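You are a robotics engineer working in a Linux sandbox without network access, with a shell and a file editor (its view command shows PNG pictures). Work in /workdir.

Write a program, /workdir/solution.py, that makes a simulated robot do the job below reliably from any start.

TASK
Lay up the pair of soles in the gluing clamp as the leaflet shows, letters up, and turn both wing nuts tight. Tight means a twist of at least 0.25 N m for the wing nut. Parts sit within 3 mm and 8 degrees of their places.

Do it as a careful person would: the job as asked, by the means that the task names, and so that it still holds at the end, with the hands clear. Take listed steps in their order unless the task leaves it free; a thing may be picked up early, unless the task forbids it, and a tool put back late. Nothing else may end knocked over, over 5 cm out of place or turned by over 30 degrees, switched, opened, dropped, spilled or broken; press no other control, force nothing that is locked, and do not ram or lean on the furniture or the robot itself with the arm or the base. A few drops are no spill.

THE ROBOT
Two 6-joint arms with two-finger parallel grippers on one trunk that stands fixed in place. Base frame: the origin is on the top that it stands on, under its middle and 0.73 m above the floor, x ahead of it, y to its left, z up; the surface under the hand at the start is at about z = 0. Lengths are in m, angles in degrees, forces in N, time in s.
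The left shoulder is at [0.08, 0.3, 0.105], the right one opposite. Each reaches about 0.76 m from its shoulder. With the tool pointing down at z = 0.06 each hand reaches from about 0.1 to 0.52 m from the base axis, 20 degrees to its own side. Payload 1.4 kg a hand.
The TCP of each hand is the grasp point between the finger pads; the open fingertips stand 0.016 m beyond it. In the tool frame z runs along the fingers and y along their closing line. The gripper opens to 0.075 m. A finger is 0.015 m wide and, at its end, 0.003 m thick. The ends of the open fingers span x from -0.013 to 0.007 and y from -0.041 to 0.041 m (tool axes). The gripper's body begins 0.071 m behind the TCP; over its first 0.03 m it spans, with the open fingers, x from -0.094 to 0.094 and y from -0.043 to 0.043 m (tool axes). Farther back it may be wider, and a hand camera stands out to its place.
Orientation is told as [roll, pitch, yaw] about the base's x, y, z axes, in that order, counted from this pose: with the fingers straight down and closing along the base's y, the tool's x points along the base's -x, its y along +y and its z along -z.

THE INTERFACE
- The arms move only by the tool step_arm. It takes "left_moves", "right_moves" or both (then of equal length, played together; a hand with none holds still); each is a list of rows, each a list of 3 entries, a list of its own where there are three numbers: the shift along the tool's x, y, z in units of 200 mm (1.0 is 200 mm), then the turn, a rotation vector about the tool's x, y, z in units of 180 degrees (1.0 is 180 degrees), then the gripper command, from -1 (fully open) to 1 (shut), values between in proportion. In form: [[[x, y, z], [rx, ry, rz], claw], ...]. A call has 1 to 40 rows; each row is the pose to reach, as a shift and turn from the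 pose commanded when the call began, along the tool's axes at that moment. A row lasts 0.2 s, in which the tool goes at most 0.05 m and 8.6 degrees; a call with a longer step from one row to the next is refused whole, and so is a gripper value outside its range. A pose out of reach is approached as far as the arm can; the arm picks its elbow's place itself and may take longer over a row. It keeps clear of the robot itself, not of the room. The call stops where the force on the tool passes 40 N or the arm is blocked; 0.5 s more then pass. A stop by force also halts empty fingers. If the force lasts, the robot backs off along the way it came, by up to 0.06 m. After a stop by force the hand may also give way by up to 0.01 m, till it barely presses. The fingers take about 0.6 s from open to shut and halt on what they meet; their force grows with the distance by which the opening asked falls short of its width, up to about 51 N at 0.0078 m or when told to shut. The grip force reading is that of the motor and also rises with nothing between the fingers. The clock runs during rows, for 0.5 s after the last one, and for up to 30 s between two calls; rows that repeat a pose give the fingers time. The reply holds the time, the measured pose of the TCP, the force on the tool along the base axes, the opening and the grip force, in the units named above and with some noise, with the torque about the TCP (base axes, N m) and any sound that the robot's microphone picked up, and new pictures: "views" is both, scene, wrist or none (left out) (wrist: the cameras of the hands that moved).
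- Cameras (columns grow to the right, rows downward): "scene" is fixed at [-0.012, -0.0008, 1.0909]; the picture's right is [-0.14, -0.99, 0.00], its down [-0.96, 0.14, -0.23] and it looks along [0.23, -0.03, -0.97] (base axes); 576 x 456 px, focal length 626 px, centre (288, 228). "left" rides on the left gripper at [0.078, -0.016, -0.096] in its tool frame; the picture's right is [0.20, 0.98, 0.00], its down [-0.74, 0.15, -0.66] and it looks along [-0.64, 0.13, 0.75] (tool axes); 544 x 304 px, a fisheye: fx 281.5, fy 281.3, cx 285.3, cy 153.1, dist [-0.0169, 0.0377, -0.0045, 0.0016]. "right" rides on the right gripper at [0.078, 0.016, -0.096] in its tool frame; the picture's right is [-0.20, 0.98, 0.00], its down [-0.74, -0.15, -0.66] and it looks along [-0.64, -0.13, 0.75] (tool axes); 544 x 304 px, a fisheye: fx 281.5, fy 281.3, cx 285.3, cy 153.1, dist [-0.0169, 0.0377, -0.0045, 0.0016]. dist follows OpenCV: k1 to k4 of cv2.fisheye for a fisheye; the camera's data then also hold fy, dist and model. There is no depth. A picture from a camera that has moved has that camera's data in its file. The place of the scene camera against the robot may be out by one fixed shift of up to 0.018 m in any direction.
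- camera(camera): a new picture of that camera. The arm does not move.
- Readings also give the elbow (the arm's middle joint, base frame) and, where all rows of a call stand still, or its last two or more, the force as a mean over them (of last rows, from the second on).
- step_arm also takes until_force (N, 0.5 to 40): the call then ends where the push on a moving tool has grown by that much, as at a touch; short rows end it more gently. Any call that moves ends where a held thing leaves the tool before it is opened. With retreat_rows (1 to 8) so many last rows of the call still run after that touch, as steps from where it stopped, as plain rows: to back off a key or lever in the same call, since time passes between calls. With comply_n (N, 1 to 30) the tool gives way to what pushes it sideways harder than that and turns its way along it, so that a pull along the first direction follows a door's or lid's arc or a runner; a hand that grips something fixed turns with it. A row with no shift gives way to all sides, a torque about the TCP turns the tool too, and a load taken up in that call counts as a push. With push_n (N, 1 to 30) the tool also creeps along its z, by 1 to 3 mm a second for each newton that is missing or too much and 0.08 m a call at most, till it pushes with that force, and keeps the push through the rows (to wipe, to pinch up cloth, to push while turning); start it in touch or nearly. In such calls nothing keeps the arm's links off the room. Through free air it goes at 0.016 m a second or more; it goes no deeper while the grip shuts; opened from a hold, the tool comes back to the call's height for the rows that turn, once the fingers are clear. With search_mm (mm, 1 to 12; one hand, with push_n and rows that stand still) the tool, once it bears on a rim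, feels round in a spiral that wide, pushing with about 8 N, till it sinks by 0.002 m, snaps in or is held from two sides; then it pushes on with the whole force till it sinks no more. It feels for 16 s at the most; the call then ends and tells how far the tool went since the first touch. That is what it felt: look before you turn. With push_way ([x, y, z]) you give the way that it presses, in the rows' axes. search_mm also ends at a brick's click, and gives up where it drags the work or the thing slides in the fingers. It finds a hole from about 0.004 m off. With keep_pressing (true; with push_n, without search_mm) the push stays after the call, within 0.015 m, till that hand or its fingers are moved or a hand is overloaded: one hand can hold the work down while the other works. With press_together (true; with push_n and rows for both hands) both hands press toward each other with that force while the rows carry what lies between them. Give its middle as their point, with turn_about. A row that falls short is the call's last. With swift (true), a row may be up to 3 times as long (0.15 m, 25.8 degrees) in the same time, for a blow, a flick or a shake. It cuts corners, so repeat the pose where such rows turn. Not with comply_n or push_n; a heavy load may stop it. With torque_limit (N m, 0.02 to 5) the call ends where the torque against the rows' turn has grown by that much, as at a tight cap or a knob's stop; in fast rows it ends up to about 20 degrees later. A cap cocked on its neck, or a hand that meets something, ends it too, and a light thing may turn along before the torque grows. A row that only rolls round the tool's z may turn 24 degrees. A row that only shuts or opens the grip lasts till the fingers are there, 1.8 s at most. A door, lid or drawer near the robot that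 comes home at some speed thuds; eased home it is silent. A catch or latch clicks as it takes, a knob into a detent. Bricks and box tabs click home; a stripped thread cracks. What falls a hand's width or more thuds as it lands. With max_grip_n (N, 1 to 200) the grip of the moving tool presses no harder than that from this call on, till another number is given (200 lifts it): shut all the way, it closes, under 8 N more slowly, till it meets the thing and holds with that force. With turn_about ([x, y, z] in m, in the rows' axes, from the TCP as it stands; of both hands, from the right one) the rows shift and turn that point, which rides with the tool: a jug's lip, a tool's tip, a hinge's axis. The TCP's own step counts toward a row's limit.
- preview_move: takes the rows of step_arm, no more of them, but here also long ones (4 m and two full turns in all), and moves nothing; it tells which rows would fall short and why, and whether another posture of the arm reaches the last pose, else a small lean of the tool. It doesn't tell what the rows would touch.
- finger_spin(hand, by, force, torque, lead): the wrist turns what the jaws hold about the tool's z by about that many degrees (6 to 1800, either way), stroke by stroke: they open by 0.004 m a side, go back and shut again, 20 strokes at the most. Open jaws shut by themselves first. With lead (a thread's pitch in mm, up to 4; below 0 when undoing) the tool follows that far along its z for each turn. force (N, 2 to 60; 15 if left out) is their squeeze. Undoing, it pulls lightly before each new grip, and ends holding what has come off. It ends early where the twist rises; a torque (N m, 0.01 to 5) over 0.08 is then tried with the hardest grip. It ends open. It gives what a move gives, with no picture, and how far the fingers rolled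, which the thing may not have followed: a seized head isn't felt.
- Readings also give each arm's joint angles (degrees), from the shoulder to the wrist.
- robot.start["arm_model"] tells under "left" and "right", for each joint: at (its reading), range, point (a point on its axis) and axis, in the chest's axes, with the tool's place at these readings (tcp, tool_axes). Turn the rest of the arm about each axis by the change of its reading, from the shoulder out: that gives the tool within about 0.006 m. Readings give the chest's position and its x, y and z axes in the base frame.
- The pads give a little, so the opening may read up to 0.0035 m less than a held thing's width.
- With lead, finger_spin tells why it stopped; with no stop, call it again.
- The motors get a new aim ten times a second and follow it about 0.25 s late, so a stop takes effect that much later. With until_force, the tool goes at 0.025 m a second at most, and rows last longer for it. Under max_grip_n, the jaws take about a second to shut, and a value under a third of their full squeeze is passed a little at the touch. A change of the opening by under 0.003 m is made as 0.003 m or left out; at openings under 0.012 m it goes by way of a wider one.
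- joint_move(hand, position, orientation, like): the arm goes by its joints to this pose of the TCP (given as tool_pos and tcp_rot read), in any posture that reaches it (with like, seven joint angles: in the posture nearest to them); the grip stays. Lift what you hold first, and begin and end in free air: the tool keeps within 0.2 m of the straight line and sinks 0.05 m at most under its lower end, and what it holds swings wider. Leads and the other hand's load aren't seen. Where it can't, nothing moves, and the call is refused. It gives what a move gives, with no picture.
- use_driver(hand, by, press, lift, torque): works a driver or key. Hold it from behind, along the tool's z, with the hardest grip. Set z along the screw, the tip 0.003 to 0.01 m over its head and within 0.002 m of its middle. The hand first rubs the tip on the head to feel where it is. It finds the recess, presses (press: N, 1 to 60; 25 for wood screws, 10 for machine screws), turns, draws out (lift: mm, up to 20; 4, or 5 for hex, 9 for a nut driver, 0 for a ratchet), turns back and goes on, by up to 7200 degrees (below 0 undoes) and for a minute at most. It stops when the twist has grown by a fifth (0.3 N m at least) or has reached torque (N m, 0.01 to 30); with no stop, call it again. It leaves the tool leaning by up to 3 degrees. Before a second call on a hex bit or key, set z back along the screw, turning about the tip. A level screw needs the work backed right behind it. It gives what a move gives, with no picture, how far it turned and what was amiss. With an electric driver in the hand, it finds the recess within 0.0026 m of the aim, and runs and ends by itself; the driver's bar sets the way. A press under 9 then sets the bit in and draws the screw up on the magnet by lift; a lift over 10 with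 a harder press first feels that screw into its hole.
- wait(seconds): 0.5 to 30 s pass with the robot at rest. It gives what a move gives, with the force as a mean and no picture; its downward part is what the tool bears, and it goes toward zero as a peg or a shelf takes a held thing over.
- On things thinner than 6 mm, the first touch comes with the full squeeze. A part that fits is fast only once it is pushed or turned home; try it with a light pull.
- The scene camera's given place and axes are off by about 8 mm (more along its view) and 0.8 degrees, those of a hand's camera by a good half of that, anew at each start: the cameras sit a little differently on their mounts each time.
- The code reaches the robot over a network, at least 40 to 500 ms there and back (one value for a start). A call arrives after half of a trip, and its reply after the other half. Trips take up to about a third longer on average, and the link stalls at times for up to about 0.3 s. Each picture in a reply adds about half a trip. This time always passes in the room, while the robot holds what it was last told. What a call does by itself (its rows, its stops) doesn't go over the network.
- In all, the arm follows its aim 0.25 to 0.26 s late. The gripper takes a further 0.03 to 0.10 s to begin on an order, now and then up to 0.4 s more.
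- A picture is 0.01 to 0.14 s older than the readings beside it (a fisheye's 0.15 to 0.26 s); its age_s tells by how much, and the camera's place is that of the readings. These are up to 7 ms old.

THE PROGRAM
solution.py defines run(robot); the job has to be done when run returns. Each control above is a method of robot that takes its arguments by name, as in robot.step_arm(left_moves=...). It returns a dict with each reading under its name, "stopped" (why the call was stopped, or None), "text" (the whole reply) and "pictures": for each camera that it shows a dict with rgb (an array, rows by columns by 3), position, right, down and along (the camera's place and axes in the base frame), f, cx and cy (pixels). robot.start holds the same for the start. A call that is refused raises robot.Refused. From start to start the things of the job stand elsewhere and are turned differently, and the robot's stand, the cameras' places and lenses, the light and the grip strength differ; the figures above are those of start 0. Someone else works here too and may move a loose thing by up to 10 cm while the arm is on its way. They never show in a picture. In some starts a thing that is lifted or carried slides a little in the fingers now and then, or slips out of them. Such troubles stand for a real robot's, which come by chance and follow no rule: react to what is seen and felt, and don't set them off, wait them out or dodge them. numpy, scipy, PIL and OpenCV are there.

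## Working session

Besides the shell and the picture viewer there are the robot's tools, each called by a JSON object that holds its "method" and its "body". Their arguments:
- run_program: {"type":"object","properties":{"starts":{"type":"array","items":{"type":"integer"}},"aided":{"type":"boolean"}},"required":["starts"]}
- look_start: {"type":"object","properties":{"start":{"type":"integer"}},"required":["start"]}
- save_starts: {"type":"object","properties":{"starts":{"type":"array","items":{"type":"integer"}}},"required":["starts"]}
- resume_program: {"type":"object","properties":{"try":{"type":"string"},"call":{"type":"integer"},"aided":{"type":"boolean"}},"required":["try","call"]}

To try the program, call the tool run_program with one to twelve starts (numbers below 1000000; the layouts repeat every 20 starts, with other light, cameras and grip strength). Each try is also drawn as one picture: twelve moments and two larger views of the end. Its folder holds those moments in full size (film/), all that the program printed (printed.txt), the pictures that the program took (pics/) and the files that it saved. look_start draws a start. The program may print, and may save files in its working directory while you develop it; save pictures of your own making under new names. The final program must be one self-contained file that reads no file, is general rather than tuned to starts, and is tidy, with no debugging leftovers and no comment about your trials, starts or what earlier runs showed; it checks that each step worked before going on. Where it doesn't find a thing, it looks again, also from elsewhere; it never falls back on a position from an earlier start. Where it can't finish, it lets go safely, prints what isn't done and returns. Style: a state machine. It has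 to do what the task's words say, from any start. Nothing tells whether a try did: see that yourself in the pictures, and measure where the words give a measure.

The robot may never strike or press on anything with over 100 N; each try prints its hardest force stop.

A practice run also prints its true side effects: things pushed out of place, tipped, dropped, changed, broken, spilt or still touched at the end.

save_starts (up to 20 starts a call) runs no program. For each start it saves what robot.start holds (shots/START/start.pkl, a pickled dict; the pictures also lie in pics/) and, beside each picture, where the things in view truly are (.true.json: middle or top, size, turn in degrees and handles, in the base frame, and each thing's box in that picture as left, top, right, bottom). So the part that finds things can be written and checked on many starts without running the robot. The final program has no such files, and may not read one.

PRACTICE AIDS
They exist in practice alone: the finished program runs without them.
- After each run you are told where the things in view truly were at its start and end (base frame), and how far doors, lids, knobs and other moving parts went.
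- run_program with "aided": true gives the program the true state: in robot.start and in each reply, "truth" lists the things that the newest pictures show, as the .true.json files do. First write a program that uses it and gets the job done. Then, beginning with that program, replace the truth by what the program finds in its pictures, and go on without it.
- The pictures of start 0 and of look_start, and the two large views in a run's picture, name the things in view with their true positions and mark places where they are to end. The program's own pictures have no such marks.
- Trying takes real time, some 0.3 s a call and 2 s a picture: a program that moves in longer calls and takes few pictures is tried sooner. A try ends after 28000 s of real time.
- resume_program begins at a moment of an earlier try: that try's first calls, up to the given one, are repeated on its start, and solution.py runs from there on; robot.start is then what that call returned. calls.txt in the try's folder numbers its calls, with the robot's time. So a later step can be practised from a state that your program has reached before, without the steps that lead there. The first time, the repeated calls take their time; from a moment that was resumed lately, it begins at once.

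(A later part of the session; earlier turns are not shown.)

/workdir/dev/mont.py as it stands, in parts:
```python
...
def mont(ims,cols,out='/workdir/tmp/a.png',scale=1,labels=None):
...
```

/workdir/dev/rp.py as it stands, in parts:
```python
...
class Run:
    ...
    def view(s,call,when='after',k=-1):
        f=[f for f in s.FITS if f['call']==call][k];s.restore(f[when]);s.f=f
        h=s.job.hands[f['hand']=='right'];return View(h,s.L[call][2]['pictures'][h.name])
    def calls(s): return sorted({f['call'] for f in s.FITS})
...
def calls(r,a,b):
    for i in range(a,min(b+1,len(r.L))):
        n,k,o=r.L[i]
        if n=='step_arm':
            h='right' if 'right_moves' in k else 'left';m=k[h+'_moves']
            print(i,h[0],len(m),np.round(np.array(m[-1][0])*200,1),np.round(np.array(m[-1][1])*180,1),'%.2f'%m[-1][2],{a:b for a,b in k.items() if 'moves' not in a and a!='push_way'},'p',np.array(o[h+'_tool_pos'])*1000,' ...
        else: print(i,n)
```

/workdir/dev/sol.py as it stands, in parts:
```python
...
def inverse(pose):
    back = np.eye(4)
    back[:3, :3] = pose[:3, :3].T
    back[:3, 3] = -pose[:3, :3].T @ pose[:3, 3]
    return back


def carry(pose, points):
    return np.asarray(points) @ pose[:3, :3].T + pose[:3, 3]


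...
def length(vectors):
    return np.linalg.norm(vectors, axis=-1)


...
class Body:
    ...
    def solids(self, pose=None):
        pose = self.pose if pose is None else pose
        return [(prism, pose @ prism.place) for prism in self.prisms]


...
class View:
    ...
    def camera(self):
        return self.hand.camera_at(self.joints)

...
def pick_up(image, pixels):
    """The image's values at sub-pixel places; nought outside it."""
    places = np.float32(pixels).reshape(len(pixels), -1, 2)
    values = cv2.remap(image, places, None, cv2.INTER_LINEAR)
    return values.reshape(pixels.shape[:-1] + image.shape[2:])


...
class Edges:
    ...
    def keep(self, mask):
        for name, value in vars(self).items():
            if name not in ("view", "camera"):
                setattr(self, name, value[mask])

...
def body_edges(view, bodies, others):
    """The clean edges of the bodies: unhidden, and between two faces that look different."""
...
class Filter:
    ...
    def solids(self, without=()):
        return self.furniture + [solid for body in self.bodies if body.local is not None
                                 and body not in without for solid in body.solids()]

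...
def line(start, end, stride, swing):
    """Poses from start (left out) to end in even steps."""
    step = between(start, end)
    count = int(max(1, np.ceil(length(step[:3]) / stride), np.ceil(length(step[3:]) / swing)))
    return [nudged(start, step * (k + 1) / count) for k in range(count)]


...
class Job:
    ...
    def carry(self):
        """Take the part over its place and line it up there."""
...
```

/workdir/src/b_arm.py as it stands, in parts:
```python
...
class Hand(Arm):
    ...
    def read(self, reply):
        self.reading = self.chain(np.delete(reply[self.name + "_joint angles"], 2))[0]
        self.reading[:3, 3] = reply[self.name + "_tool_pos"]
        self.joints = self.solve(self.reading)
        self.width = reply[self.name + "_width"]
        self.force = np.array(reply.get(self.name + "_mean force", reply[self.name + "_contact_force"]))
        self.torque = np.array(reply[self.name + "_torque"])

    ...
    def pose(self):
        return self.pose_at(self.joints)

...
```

View /workdir/tmp/a.png

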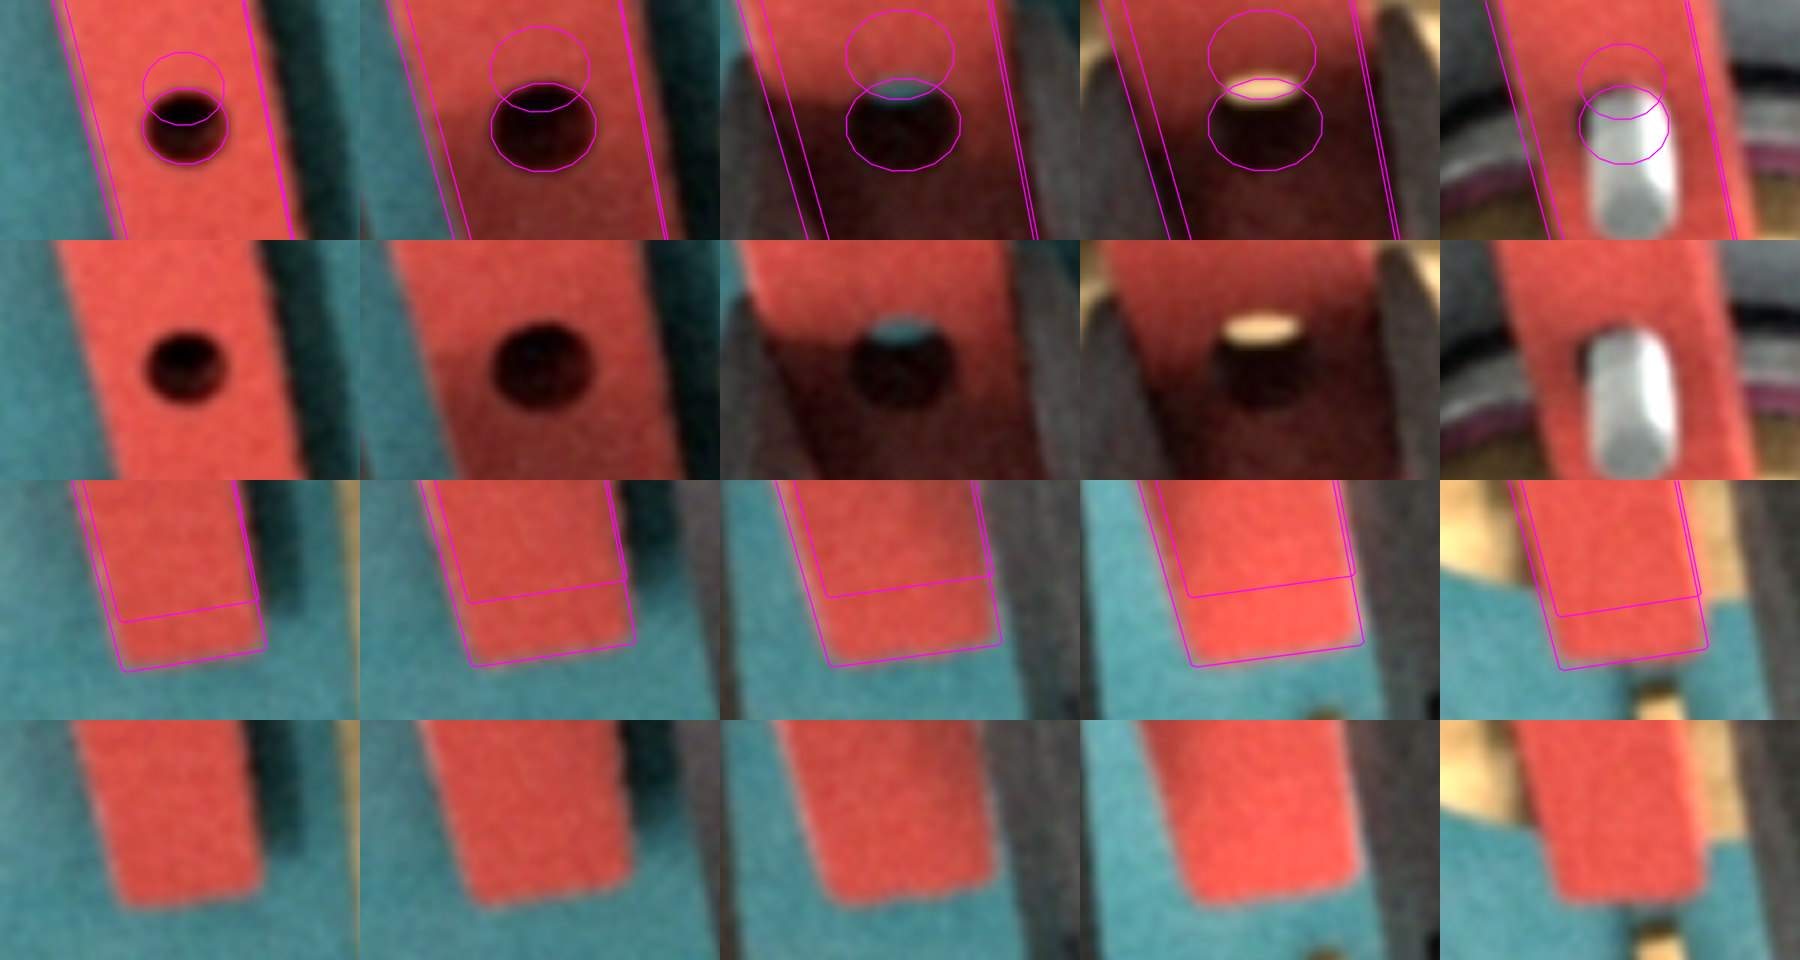

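```bash
cd /workdir; cat > solution.py <<'E'
import numpy as np
def run(robot):
    def show(t,o): print(t,np.round(np.array(o['right_tool_pos'])*1000,1),o['right_tcp_rot'],o['right_contact_force'],o['right_torque'],o['stopped'])
    def truth():
        o=robot.camera(camera='right')
        for t in o['truth']:
            if t['centre'][0]<.36 and t['centre'][2]>.045: print('   ',t['name'],t['centre'],t['foot_top_z'],t['yaw'],t['tilt'])
    def go(rows,claw=1,**k): return robot.step_arm(right_moves=[[[x/200 for x in p],[a/180 for a in r],claw] for p,r in rows],**k)
    Z=[0,0,0];show('s',robot.start);truth()
    show('press',go([(Z,Z)]*4,push_n=5));truth()
    for rep in range(2):
        rows=[([0,1.5*np.sin(2*np.pi*k/12),0],[0,0,2.5*np.sin(2*np.pi*k/8)]) for k in range(1,25)]+[(Z,Z)]*2
        show('wig',go(rows,push_n=5));truth()
    show('open',go([(Z,Z)]*2,.25))
    show('up',go([([0,0,-8*k],Z) for k in range(1,6)],.25));truth()
E
```

```text
(no output)
```

{"method": "resume_program", "body": {"try": "015_start4", "call": 303, "aided": true}}

```text
start 4: the program ran to its end; ended at 599 s after 10 calls; force stops 0; side effects: none; picture: runs/017_start4/film.png
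truly, at the start (base frame, m): steel clamp bed middle [0.293, -0.116, 0.049], turned -90.0 degrees; black left outsole middle [0.291, 0.058, 0.021], turned -3.0 degrees; white left midsole middle [0.291, -0.292, 0.022], turned 2.0 degrees; pink left footbed middle [0.291, 0.156, 0.021], turned -2.0 degrees; left wooden pressure pad middle [0.452, 0.212, 0.019], turned 90.0 degrees; black right outsole middle [0.291, -0.485, 0.021], turned 3.0 degrees; white right midsole middle [0.291, 0.257, 0.022], turned -2.0 degrees; pink right footbed middle [0.291, -0.387, 0.021], turned 2.0 degrees; right wooden pressure pad middle [0.48, -0.447, 0.019], turned 136.0 degrees; red clamp bar middle [0.48, -0.011, 0.015], turned -90.0 degrees; white nylon washer middle [0.416, -0.294, 0.014], turned -126.0 degrees; red clamp bar middle [0.48, -0.221, 0.015], turned -90.0 degrees; white nylon washer middle [0.419, -0.1, 0.014], turned 26.0 degrees; wing nut middle [0.431, 0.004, 0.022], turned -90.0 degrees; wing nut middle [0.431, -0.236, 0.022], turned -90.0 degrees; teal work board middle [0.343, -0.116, 0.009], turned -90.0 degrees
truly, at the end (base frame, m): steel clamp bed middle [0.293, -0.116, 0.049], turned -90.0 degrees; black left outsole middle [0.292, -0.066, 0.022], turned 0.0 degrees; white left midsole middle [0.293, -0.065, 0.031], turned 0.0 degrees; pink left footbed middle [0.293, -0.064, 0.04], turned 1.0 degrees; left wooden pressure pad middle [0.294, -0.064, 0.052], turned 0.0 degrees; white right midsole middle [0.293, -0.168, 0.031], turned 0.0 degrees; pink right footbed middle [0.292, -0.168, 0.04], turned 0.0 degrees; right wooden pressure pad middle [0.293, -0.168, 0.052], turned 0.0 degrees; red clamp bar middle [0.48, -0.011, 0.015], turned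 -90.0 degrees; white nylon washer middle [0.416, -0.294, 0.014], turned -126.0 degrees; red clamp bar middle [0.335, -0.116, 0.064], turned 90.0 degrees; white nylon washer middle [0.419, -0.1, 0.014], turned 26.0 degrees; wing nut middle [0.431, 0.004, 0.022], turned -90.0 degrees; wing nut middle [0.431, -0.236, 0.022], turned -90.0 degrees; teal work board middle [0.343, -0.116, 0.009], turned -90.0 degrees; clamp leaflet middle [0.616, -0.111, 0.133], turned -90.0 degrees
s [ 334.6 -110.8   87.9] [-3.3, -0.4, 90.5] [-0.2, -0.2, -0.4] [-0.02, -0.03, -0.02] None
    steel clamp bed [0.293, -0.116, 0.049] [0.01, 0.088] -90.0 0
    left wooden pressure pad [0.294, -0.064, 0.052] [0.044, 0.061] 0.0 0
    right wooden pressure pad [0.293, -0.167, 0.052] [0.044, 0.061] 0.0 0
    red clamp bar [0.334, -0.116, 0.07] [0.064, 0.075] 90.0 1
press [ 334.6 -111.1   82.2] [-3.4, -0.4, 90.5] [2.1, 1.8, 5.0] [0.07, 0.13, -0.04] None
    steel clamp bed [0.293, -0.116, 0.049] [0.01, 0.088] -90.0 0
    left wooden pressure pad [0.294, -0.064, 0.051] [0.042, 0.06] 0.0 1
    right wooden pressure pad [0.293, -0.167, 0.052] [0.044, 0.061] 0.0 0
    red clamp bar [0.334, -0.116, 0.064] [0.059, 0.07] 90.0 1
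wig [ 335.3 -111.6   81.9] [-3.0, -0.6, 90.9] [1.2, 2.0, 3.9] [-0.07, 0.07, 0.04] None
    steel clamp bed [0.293, -0.116, 0.049] [0.01, 0.088] -90.0 0
    left wooden pressure pad [0.294, -0.064, 0.051] [0.043, 0.06] 0.0 1
    right wooden pressure pad [0.293, -0.168, 0.052] [0.043, 0.061] 0.0 0
    red clamp bar [0.335, -0.117, 0.064] [0.057, 0.071] 91.0 1
wig [ 335.  -111.4   81.5] [-3.3, -0.5, 90.5] [3.3, 2.2, 7.1] [0.02, 0.16, -0.04] None
    steel clamp bed [0.293, -0.116, 0.049] [0.01, 0.088] -90.0 0
    left wooden pressure pad [0.294, -0.064, 0.051] [0.042, 0.061] 0.0 1
    right wooden pressure pad [0.293, -0.168, 0.052] [0.043, 0.06] 0.0 0
    red clamp bar [0.335, -0.117, 0.064] [0.057, 0.071] 90.0 1
open [ 334.7 -110.9   82.5] [-3.3, -0.6, 90.6] [-0.7, 0.1, 0.4] [0.01, -0.01, -0.01] None
up [ 331.8 -111.9  118.7] [-3.1, -0.2, 90.6] [0.5, 1.1, -2.6] [0.0, -0.01, 0.01] None
    steel clamp bed [0.293, -0.116, 0.049] [0.01, 0.088] -90.0 0
    left wooden pressure pad [0.294, -0.064, 0.052] [0.044, 0.061] 0.0 0
    right wooden pressure pad [0.293, -0.168, 0.052] [0.044, 0.061] 0.0 0
    red clamp bar [0.335, -0.116, 0.064] [0.058, 0.071] 90.0 9
```

```bash
cd /workdir; cat > solution.py <<'E'
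import numpy as np
def run(robot):
    def show(t,o):
        print(t,np.round(np.array(o['right_tool_pos'])*1000,1),o['right_tcp_rot'],o['right_contact_force'],o['right_torque'],o['stopped'] or '',end=' | ')
        o=robot.camera(camera='right')
        for t in o['truth']:
            if t['centre'][0]<.36 and t['centre'][2]>.05: print(t['name'][:5],*[int(round(1000*x)) for x in t['centre'][:2]+t['foot_top_z']],'y%d t%d'%(t['yaw'],t['tilt']),end='; ')
        print()
    def go(rows,claw=1,**k): return robot.step_arm(right_moves=[[[x/200 for x in p],[a/180 for a in r],claw] for p,r in rows],**k)
    Z=[0,0,0]
    show('press',go([(Z,Z)]*4,push_n=3,max_grip_n=200))
    for a in (3,3,-6,-3,-3,6):
        show('yaw%d'%a,go([(Z,[0,0,a*k/3]) for k in (1,2,3,3)]))
    for a in (3,3,-6,-3,-3,6):
        show('y%d'%a,go([([0,a*k/3,0],Z) for k in (1,2,3,3)]))
    show('open',go([(Z,Z)]*2,.25))
E
```

```text
(no output)
```

{"method": "resume_program", "body": {"try": "015_start4", "call": 303, "aided": true}}

```text
start 4: the program ran to its end; ended at 609 s after 28 calls; force stops 0; side effects: none; picture: runs/018_start4/film.png
truly, at the start (base frame, m): steel clamp bed middle [0.293, -0.116, 0.049], turned -90.0 degrees; black left outsole middle [0.291, 0.058, 0.021], turned -3.0 degrees; white left midsole middle [0.291, -0.292, 0.022], turned 2.0 degrees; pink left footbed middle [0.291, 0.156, 0.021], turned -2.0 degrees; left wooden pressure pad middle [0.452, 0.212, 0.019], turned 90.0 degrees; black right outsole middle [0.291, -0.485, 0.021], turned 3.0 degrees; white right midsole middle [0.291, 0.257, 0.022], turned -2.0 degrees; pink right footbed middle [0.291, -0.387, 0.021], turned 2.0 degrees; right wooden pressure pad middle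 [0.48, -0.447, 0.019], turned 136.0 degrees; red clamp bar middle [0.48, -0.011, 0.015], turned -90.0 degrees; white nylon washer middle [0.416, -0.294, 0.014], turned -126.0 degrees; red clamp bar middle [0.48, -0.221, 0.015], turned -90.0 degrees; white nylon washer middle [0.419, -0.1, 0.014], turned 26.0 degrees; wing nut middle [0.431, 0.004, 0.022], turned -90.0 degrees; wing nut middle [0.431, -0.236, 0.022], turned -90.0 degrees; teal work board middle [0.343, -0.116, 0.009], turned -90.0 degrees
truly, at the end (base frame, m): steel clamp bed middle [0.293, -0.116, 0.049], turned -90.0 degrees; black left outsole middle [0.292, -0.066, 0.022], turned 0.0 degrees; white left midsole middle [0.293, -0.065, 0.031], turned 0.0 degrees; pink left footbed middle [0.293, -0.064, 0.04], turned 1.0 degrees; left wooden pressure pad middle [0.294, -0.064, 0.052], turned 0.0 degrees; pink right footbed middle [0.292, -0.168, 0.04], turned -1.0 degrees; right wooden pressure pad middle [0.293, -0.167, 0.052], turned 0.0 degrees; red clamp bar middle [0.48, -0.011, 0.015], turned -90.0 degrees; white nylon washer middle [0.416, -0.294, 0.014], turned -126.0 degrees; red clamp bar middle [0.335, -0.116, 0.064], turned 90.0 degrees; white nylon washer middle [0.419, -0.1, 0.014], turned 26.0 degrees; wing nut middle [0.431, 0.004, 0.022], turned -90.0 degrees; wing nut middle [0.431, -0.236, 0.022], turned -90.0 degrees; teal work board middle [0.343, -0.116, 0.009], turned -90.0 degrees; clamp leaflet middle [0.616, -0.111, 0.133], turned -90.0 degrees
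press [ 334.7 -111.    86.9] [-2.9, -0.6, 90.4] [-1.3, 0.1, 0.2] [0.0, -0.03, 0.02]  | left  294 -64 44 61 y0 t0; right 293 -167 44 61 y0 t0; red c 334 -116 63 75 y90 t1; 
yaw3 [ 335.  -111.3   86.6] [-3.0, -0.7, 88.0] [-0.5, 0.4, -0.9] [-0.04, -0.02, 0.02]  | left  294 -64 44 61 y0 t0; right 293 -167 44 61 y0 t0; red c 334 -116 63 74 y88 t1; 
yaw3 [ 334.6 -110.9   85.6] [-2.9, -0.9, 84.9] [-0.5, 1.7, -3.0] [-0.03, -0.03, 0.05]  | left  294 -64 44 61 y0 t0; right 293 -167 44 61 y0 t0; red c 334 -116 62 73 y85 t1; 
yaw-6 [ 335.3 -109.9   85.5] [-2.7, -0.5, 90.3] [2.6, 2.5, -2.6] [-0.01, -0.04, 0.01]  | left  294 -64 44 61 y0 t0; right 293 -167 44 61 y0 t0; red c 336 -116 62 73 y90 t0; 
yaw-3 [ 334.  -109.7   84.8] [-3.0, -0.3, 93.6] [2.6, 1.4, -1.4] [-0.03, 0.02, 0.0]  | left  294 -64 44 61 y0 t0; right 293 -167 44 61 y0 t0; red c 334 -116 61 72 y93 t0; 
yaw-3 [ 334.5 -110.1   85.7] [-2.9, -0.3, 96.3] [0.7, 0.8, -1.4] [-0.03, -0.04, 0.01]  | left  294 -64 44 61 y0 t0; right 293 -167 44 61 y0 t0; red c 335 -116 61 73 y96 t1; 
yaw6 [ 335.2 -110.    86.2] [-3.0, -0.5, 90.8] [-1.4, -1.5, -2.2] [-0.04, -0.04, 0.01]  | left  294 -64 44 61 y0 t0; right 293 -167 44 61 y0 t0; red c 334 -115 62 74 y91 t1; 
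y3 [ 333.4 -110.    85.1] [-3.1, -0.5, 90.8] [3.2, 1.2, -1.2] [-0.03, 0.03, -0.01]  | left  294 -64 44 61 y0 t0; right 293 -167 44 61 y0 t0; red c 334 -116 61 72 y90 t1; 
y3 [ 332.3 -109.6   84.9] [-3.8, -0.6, 90.9] [4.0, 1.3, -1.1] [0.04, 0.01, 0.0]  | left  294 -64 44 61 y0 t0; right 293 -167 44 61 y0 t0; red c 334 -116 61 72 y91 t1; 
y-6 [ 335.  -111.1   85.9] [-3.3, -0.4, 90.5] [-2.2, -1.7, -3.8] [-0.01, -0.11, 0.0]  | left  294 -64 44 61 y0 t0; right 293 -167 44 61 y0 t0; red c 335 -116 62 73 y90 t1; 
y-3 [ 336.7 -111.2   86.1] [-2.8, -0.4, 90.4] [-1.3, 0.2, -2.0] [-0.04, -0.06, -0.01]  | left  294 -64 44 61 y0 t0; right 293 -167 44 61 y0 t0; red c 336 -116 63 73 y90 t0; 
y-3 [ 337.3 -111.1   85.7] [-2.1, -0.3, 90.3] [-3.8, -1.3, -3.5] [-0.01, -0.08, -0.01]  | left  294 -64 44 61 y0 t0; right 293 -167 44 61 y0 t0; red c 336 -116 62 73 y90 t1; 
y6 [ 334.9 -110.3   84.5] [-2.6, -0.6, 90.6] [3.2, 1.2, -1.9] [0.01, 0.02, 0.02]  | left  294 -64 44 61 y0 t0; right 293 -167 44 61 y0 t0; red c 335 -117 60 72 y90 t1; 
open [ 334.8 -110.    84.9] [-2.9, -0.4, 90.7] [1.9, 1.3, -1.4] [0.05, -0.01, 0.01]  | left  294 -64 44 61 y0 t0; right 293 -167 44 61 y0 t0; red c 335 -116 58 71 y90 t9;
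```

```bash
cd /workdir; python3 - <<'E'
s=open('solution.py').read()
s=s.replace("show('press',go([(Z,Z)]*4,push_n=3,max_grip_n=200))","show('down',go([([0,0,z],Z) for z in (3,6,8,8)],max_grip_n=200))")
s=s.replace("(3,3,-6,-3,-3,6):\n        show('y%d'","(-3,-3,6,3,3,-6):\n        show('y%d'")
open('solution.py','w').write(s)
E
```

```text
(no output)
```

{"method": "resume_program", "body": {"try": "015_start4", "call": 303, "aided": true}}

```text
start 4: the program ran to its end; ended at 609 s after 28 calls; force stops 0; side effects: none; picture: runs/019_start4/film.png
truly, at the start (base frame, m): steel clamp bed middle [0.293, -0.116, 0.049], turned -90.0 degrees; black left outsole middle [0.291, 0.058, 0.021], turned -3.0 degrees; white left midsole middle [0.291, -0.292, 0.022], turned 2.0 degrees; pink left footbed middle [0.291, 0.156, 0.021], turned -2.0 degrees; left wooden pressure pad middle [0.452, 0.212, 0.019], turned 90.0 degrees; black right outsole middle [0.291, -0.485, 0.021], turned 3.0 degrees; white right midsole middle [0.291, 0.257, 0.022], turned -2.0 degrees; pink right footbed middle [0.291, -0.387, 0.021], turned 2.0 degrees; right wooden pressure pad middle [0.48, -0.447, 0.019], turned 136.0 degrees; red clamp bar middle [0.48, -0.011, 0.015], turned -90.0 degrees; white nylon washer middle [0.416, -0.294, 0.014], turned -126.0 degrees; red clamp bar middle [0.48, -0.221, 0.015], turned -90.0 degrees; white nylon washer middle [0.419, -0.1, 0.014], turned 26.0 degrees; wing nut middle [0.431, 0.004, 0.022], turned -90.0 degrees; wing nut middle [0.431, -0.236, 0.022], turned -90.0 degrees; teal work board middle [0.343, -0.116, 0.009], turned -90.0 degrees
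truly, at the end (base frame, m): steel clamp bed middle [0.293, -0.116, 0.049], turned -90.0 degrees; black left outsole middle [0.292, -0.066, 0.022], turned 0.0 degrees; white left midsole middle [0.293, -0.065, 0.031], turned 0.0 degrees; pink left footbed middle [0.293, -0.064, 0.04], turned 1.0 degrees; left wooden pressure pad middle [0.293, -0.064, 0.052], turned 1.0 degrees; pink right footbed middle [0.292, -0.168, 0.04], turned -1.0 degrees; right wooden pressure pad middle [0.294, -0.169, 0.052], turned 1.0 degrees; red clamp bar middle [0.48, -0.011, 0.015], turned -90.0 degrees; white nylon washer middle [0.416, -0.294, 0.014], turned -126.0 degrees; red clamp bar middle [0.335, -0.116, 0.063], turned 90.0 degrees; white nylon washer middle [0.419, -0.1, 0.014], turned 26.0 degrees; wing nut middle [0.431, 0.004, 0.022], turned -90.0 degrees; wing nut middle [0.431, -0.236, 0.022], turned -90.0 degrees; teal work board middle [0.343, -0.116, 0.009], turned -90.0 degrees; clamp leaflet middle [0.616, -0.111, 0.133], turned -90.0 degrees
down [ 334.6 -111.2   84.2] [-3.2, -0.4, 90.4] [0.8, 0.3, 0.2] [0.01, 0.03, -0.06]  | left  294 -64 43 61 y0 t0; right 293 -167 44 61 y0 t0; red c 334 -116 59 71 y90 t1; 
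yaw3 [ 334.9 -111.2   82.2] [-3.2, -0.3, 89.0] [-1.4, -1.4, 1.6] [0.11, 0.11, 0.17]  | left  294 -64 43 60 y0 t1; right 292 -167 44 61 y0 t0; red c 334 -116 59 71 y89 t1; 
yaw3 [ 336.1 -111.6   81.9] [-3.0, -0.4, 87.7] [-1.4, -2.0, 1.4] [0.12, -0.04, 0.45]  | left  294 -64 43 60 y0 t0; right 292 -168 44 61 y0 t0; red c 335 -117 58 71 y88 t1; 
yaw-6 [ 334.9 -110.5   81. ] [-2.7, -0.2, 89.9] [-1.1, 0.4, -0.3] [-0.09, 0.06, -0.06]  | left  294 -64 44 61 y0 t0; right 292 -168 44 61 y-1 t0; red c 335 -117 58 69 y89 t0; 
yaw-3 [ 334.4 -110.1   80.7] [-3.3, -0.4, 91.8] [3.1, 1.9, 2.1] [-0.13, 0.13, -0.29]  | left  292 -64 44 61 y1 t0; right 293 -168 43 61 y0 t0; red c 335 -117 57 68 y91 t0; 
yaw-3 [ 335.  -110.    80.8] [-3.2, -0.4, 93.1] [-0.2, 0.1, 2.0] [0.07, 0.02, -0.55]  | left  292 -64 44 61 y1 t0; right 294 -169 43 61 y2 t0; red c 335 -116 58 68 y92 t1; 
yaw6 [ 336.  -110.7   80.6] [-3.0, -0.3, 91.3] [-1.8, -0.4, 0.0] [0.04, 0.04, 0.09]  | left  292 -64 44 61 y1 t0; right 294 -169 44 61 y1 t0; red c 335 -116 58 68 y91 t0; 
y-3 [ 336.5 -111.2   80.6] [-2.7, -0.3, 91.1] [-3.7, -1.6, -2.0] [-0.01, -0.08, 0.11]  | left  292 -64 44 61 y1 t0; right 294 -169 44 61 y1 t0; red c 335 -116 58 68 y90 t0; 
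y-3 [ 337.2 -111.7   80.7] [-2.0, -0.4, 90.8] [-4.6, -0.8, -1.0] [-0.13, -0.08, 0.03]  | left  293 -64 44 61 y1 t0; right 294 -169 44 61 y1 t0; red c 336 -116 58 68 y90 t1; 
y6 [ 335.6 -110.1   80.3] [-2.8, -0.6, 91.0] [2.7, 1.8, 2.3] [-0.16, 0.05, 0.02]  | left  293 -64 44 61 y0 t0; right 294 -169 43 61 y1 t0; red c 336 -116 57 68 y90 t0; 
y3 [ 334.9 -109.9   80.2] [-3.3, -0.6, 91.0] [4.3, 2.3, 3.2] [0.03, 0.09, 0.01]  | left  293 -64 43 60 y0 t0; right 294 -169 43 60 y1 t0; red c 335 -116 57 67 y90 t1; 
y3 [ 333.6 -109.9   80.4] [-4.0, -0.6, 91.0] [3.2, 0.5, 2.5] [0.16, 0.07, 0.02]  | left  293 -64 43 60 y0 t0; right 294 -169 43 60 y1 t0; red c 335 -116 57 68 y90 t1; 
y-6 [ 335.8 -111.    80.9] [-3.3, -0.3, 90.7] [-2.0, -1.9, -1.2] [0.17, 0.01, 0.0]  | left  293 -64 44 61 y0 t0; right 294 -169 44 61 y1 t0; red c 335 -116 58 68 y90 t1; 
open [ 334.9 -110.5   80.7] [-3.3, -0.3, 90.9] [1.7, 1.8, 0.0] [-0.01, 0.0, -0.01]  | left  293 -64 44 61 y1 t0; right 294 -169 44 61 y1 t0; red c 335 -116 58 68 y90 t0;
```

```bash
cd /workdir/dev; python3 - <<'E'
from rp import *
def prof(r,c,name,sel):
    v=r.view(c);b=[x for x in r.job.filter.bodies if x.name==name and x.local is not None];b=min(b,key=lambda b:length(b.pose[:3,3]-v.hand.pose[:3,3]))
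    v.raw=r.L[c][2]['pictures'][v.hand.name]['rgb'].astype(np.float32)
    e=body_edges(v,[b],r.job.filter.solids([b]));loc=carry(inverse(b.pose),e.points);e.keep(sel(loc,e))
    offs=np.arange(-5,5.1,.25);P=pick_up(v.raw,e.pixels[:,None]+offs[:,None]*e.across[:,None])
    flip=P[:,:4].mean((1,2))>P[:,-4:].mean((1,2)) if name!='bar' else P[:,:4,0].mean(1)>P[:,-4:,0].mean(1)
    P[flip]=P[flip][:,::-1];return offs,P.mean(0),len(P)
r=Run('015');r2=Run('012');ims=[]
for rr,c,name,sel in ((r,288,'bar',lambda l,e:(l[:,1]>.009)&(l[:,0]<-.01)),(r,288,'bar',lambda l,e:(l[:,1]<-.009)&(l[:,0]<-.01)),
   (r2,79,'left midsole',lambda l,e:l[:,1]>.015),(r2,79,'left midsole',lambda l,e:l[:,1]<-.015),(r2,29,'left outsole',lambda l,e:l[:,1]>.015),(r2,29,'left outsole',lambda l,e:l[:,1]<-.015)):
    c=min(rr.calls(),key=lambda x:abs(x-c));o,P,n=prof(rr,c,name,sel)
    im=np.full((400,600,3),255,np.uint8);cv2.line(im,(300,0),(300,400),(0,0,0))
    for x in range(-5,6): cv2.line(im,(300+x*58,0),(300+x*58,400),(220,220,220))
    for k,col in enumerate([(255,0,0),(0,160,0),(0,0,255)]): cv2.polylines(im,[np.int32(np.c_[300+o*58,400-P[:,k]*2.2])],False,col,1,cv2.LINE_AA)
    ims.append(im)
mont(ims,3)
E
```

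```text
(no output)
```

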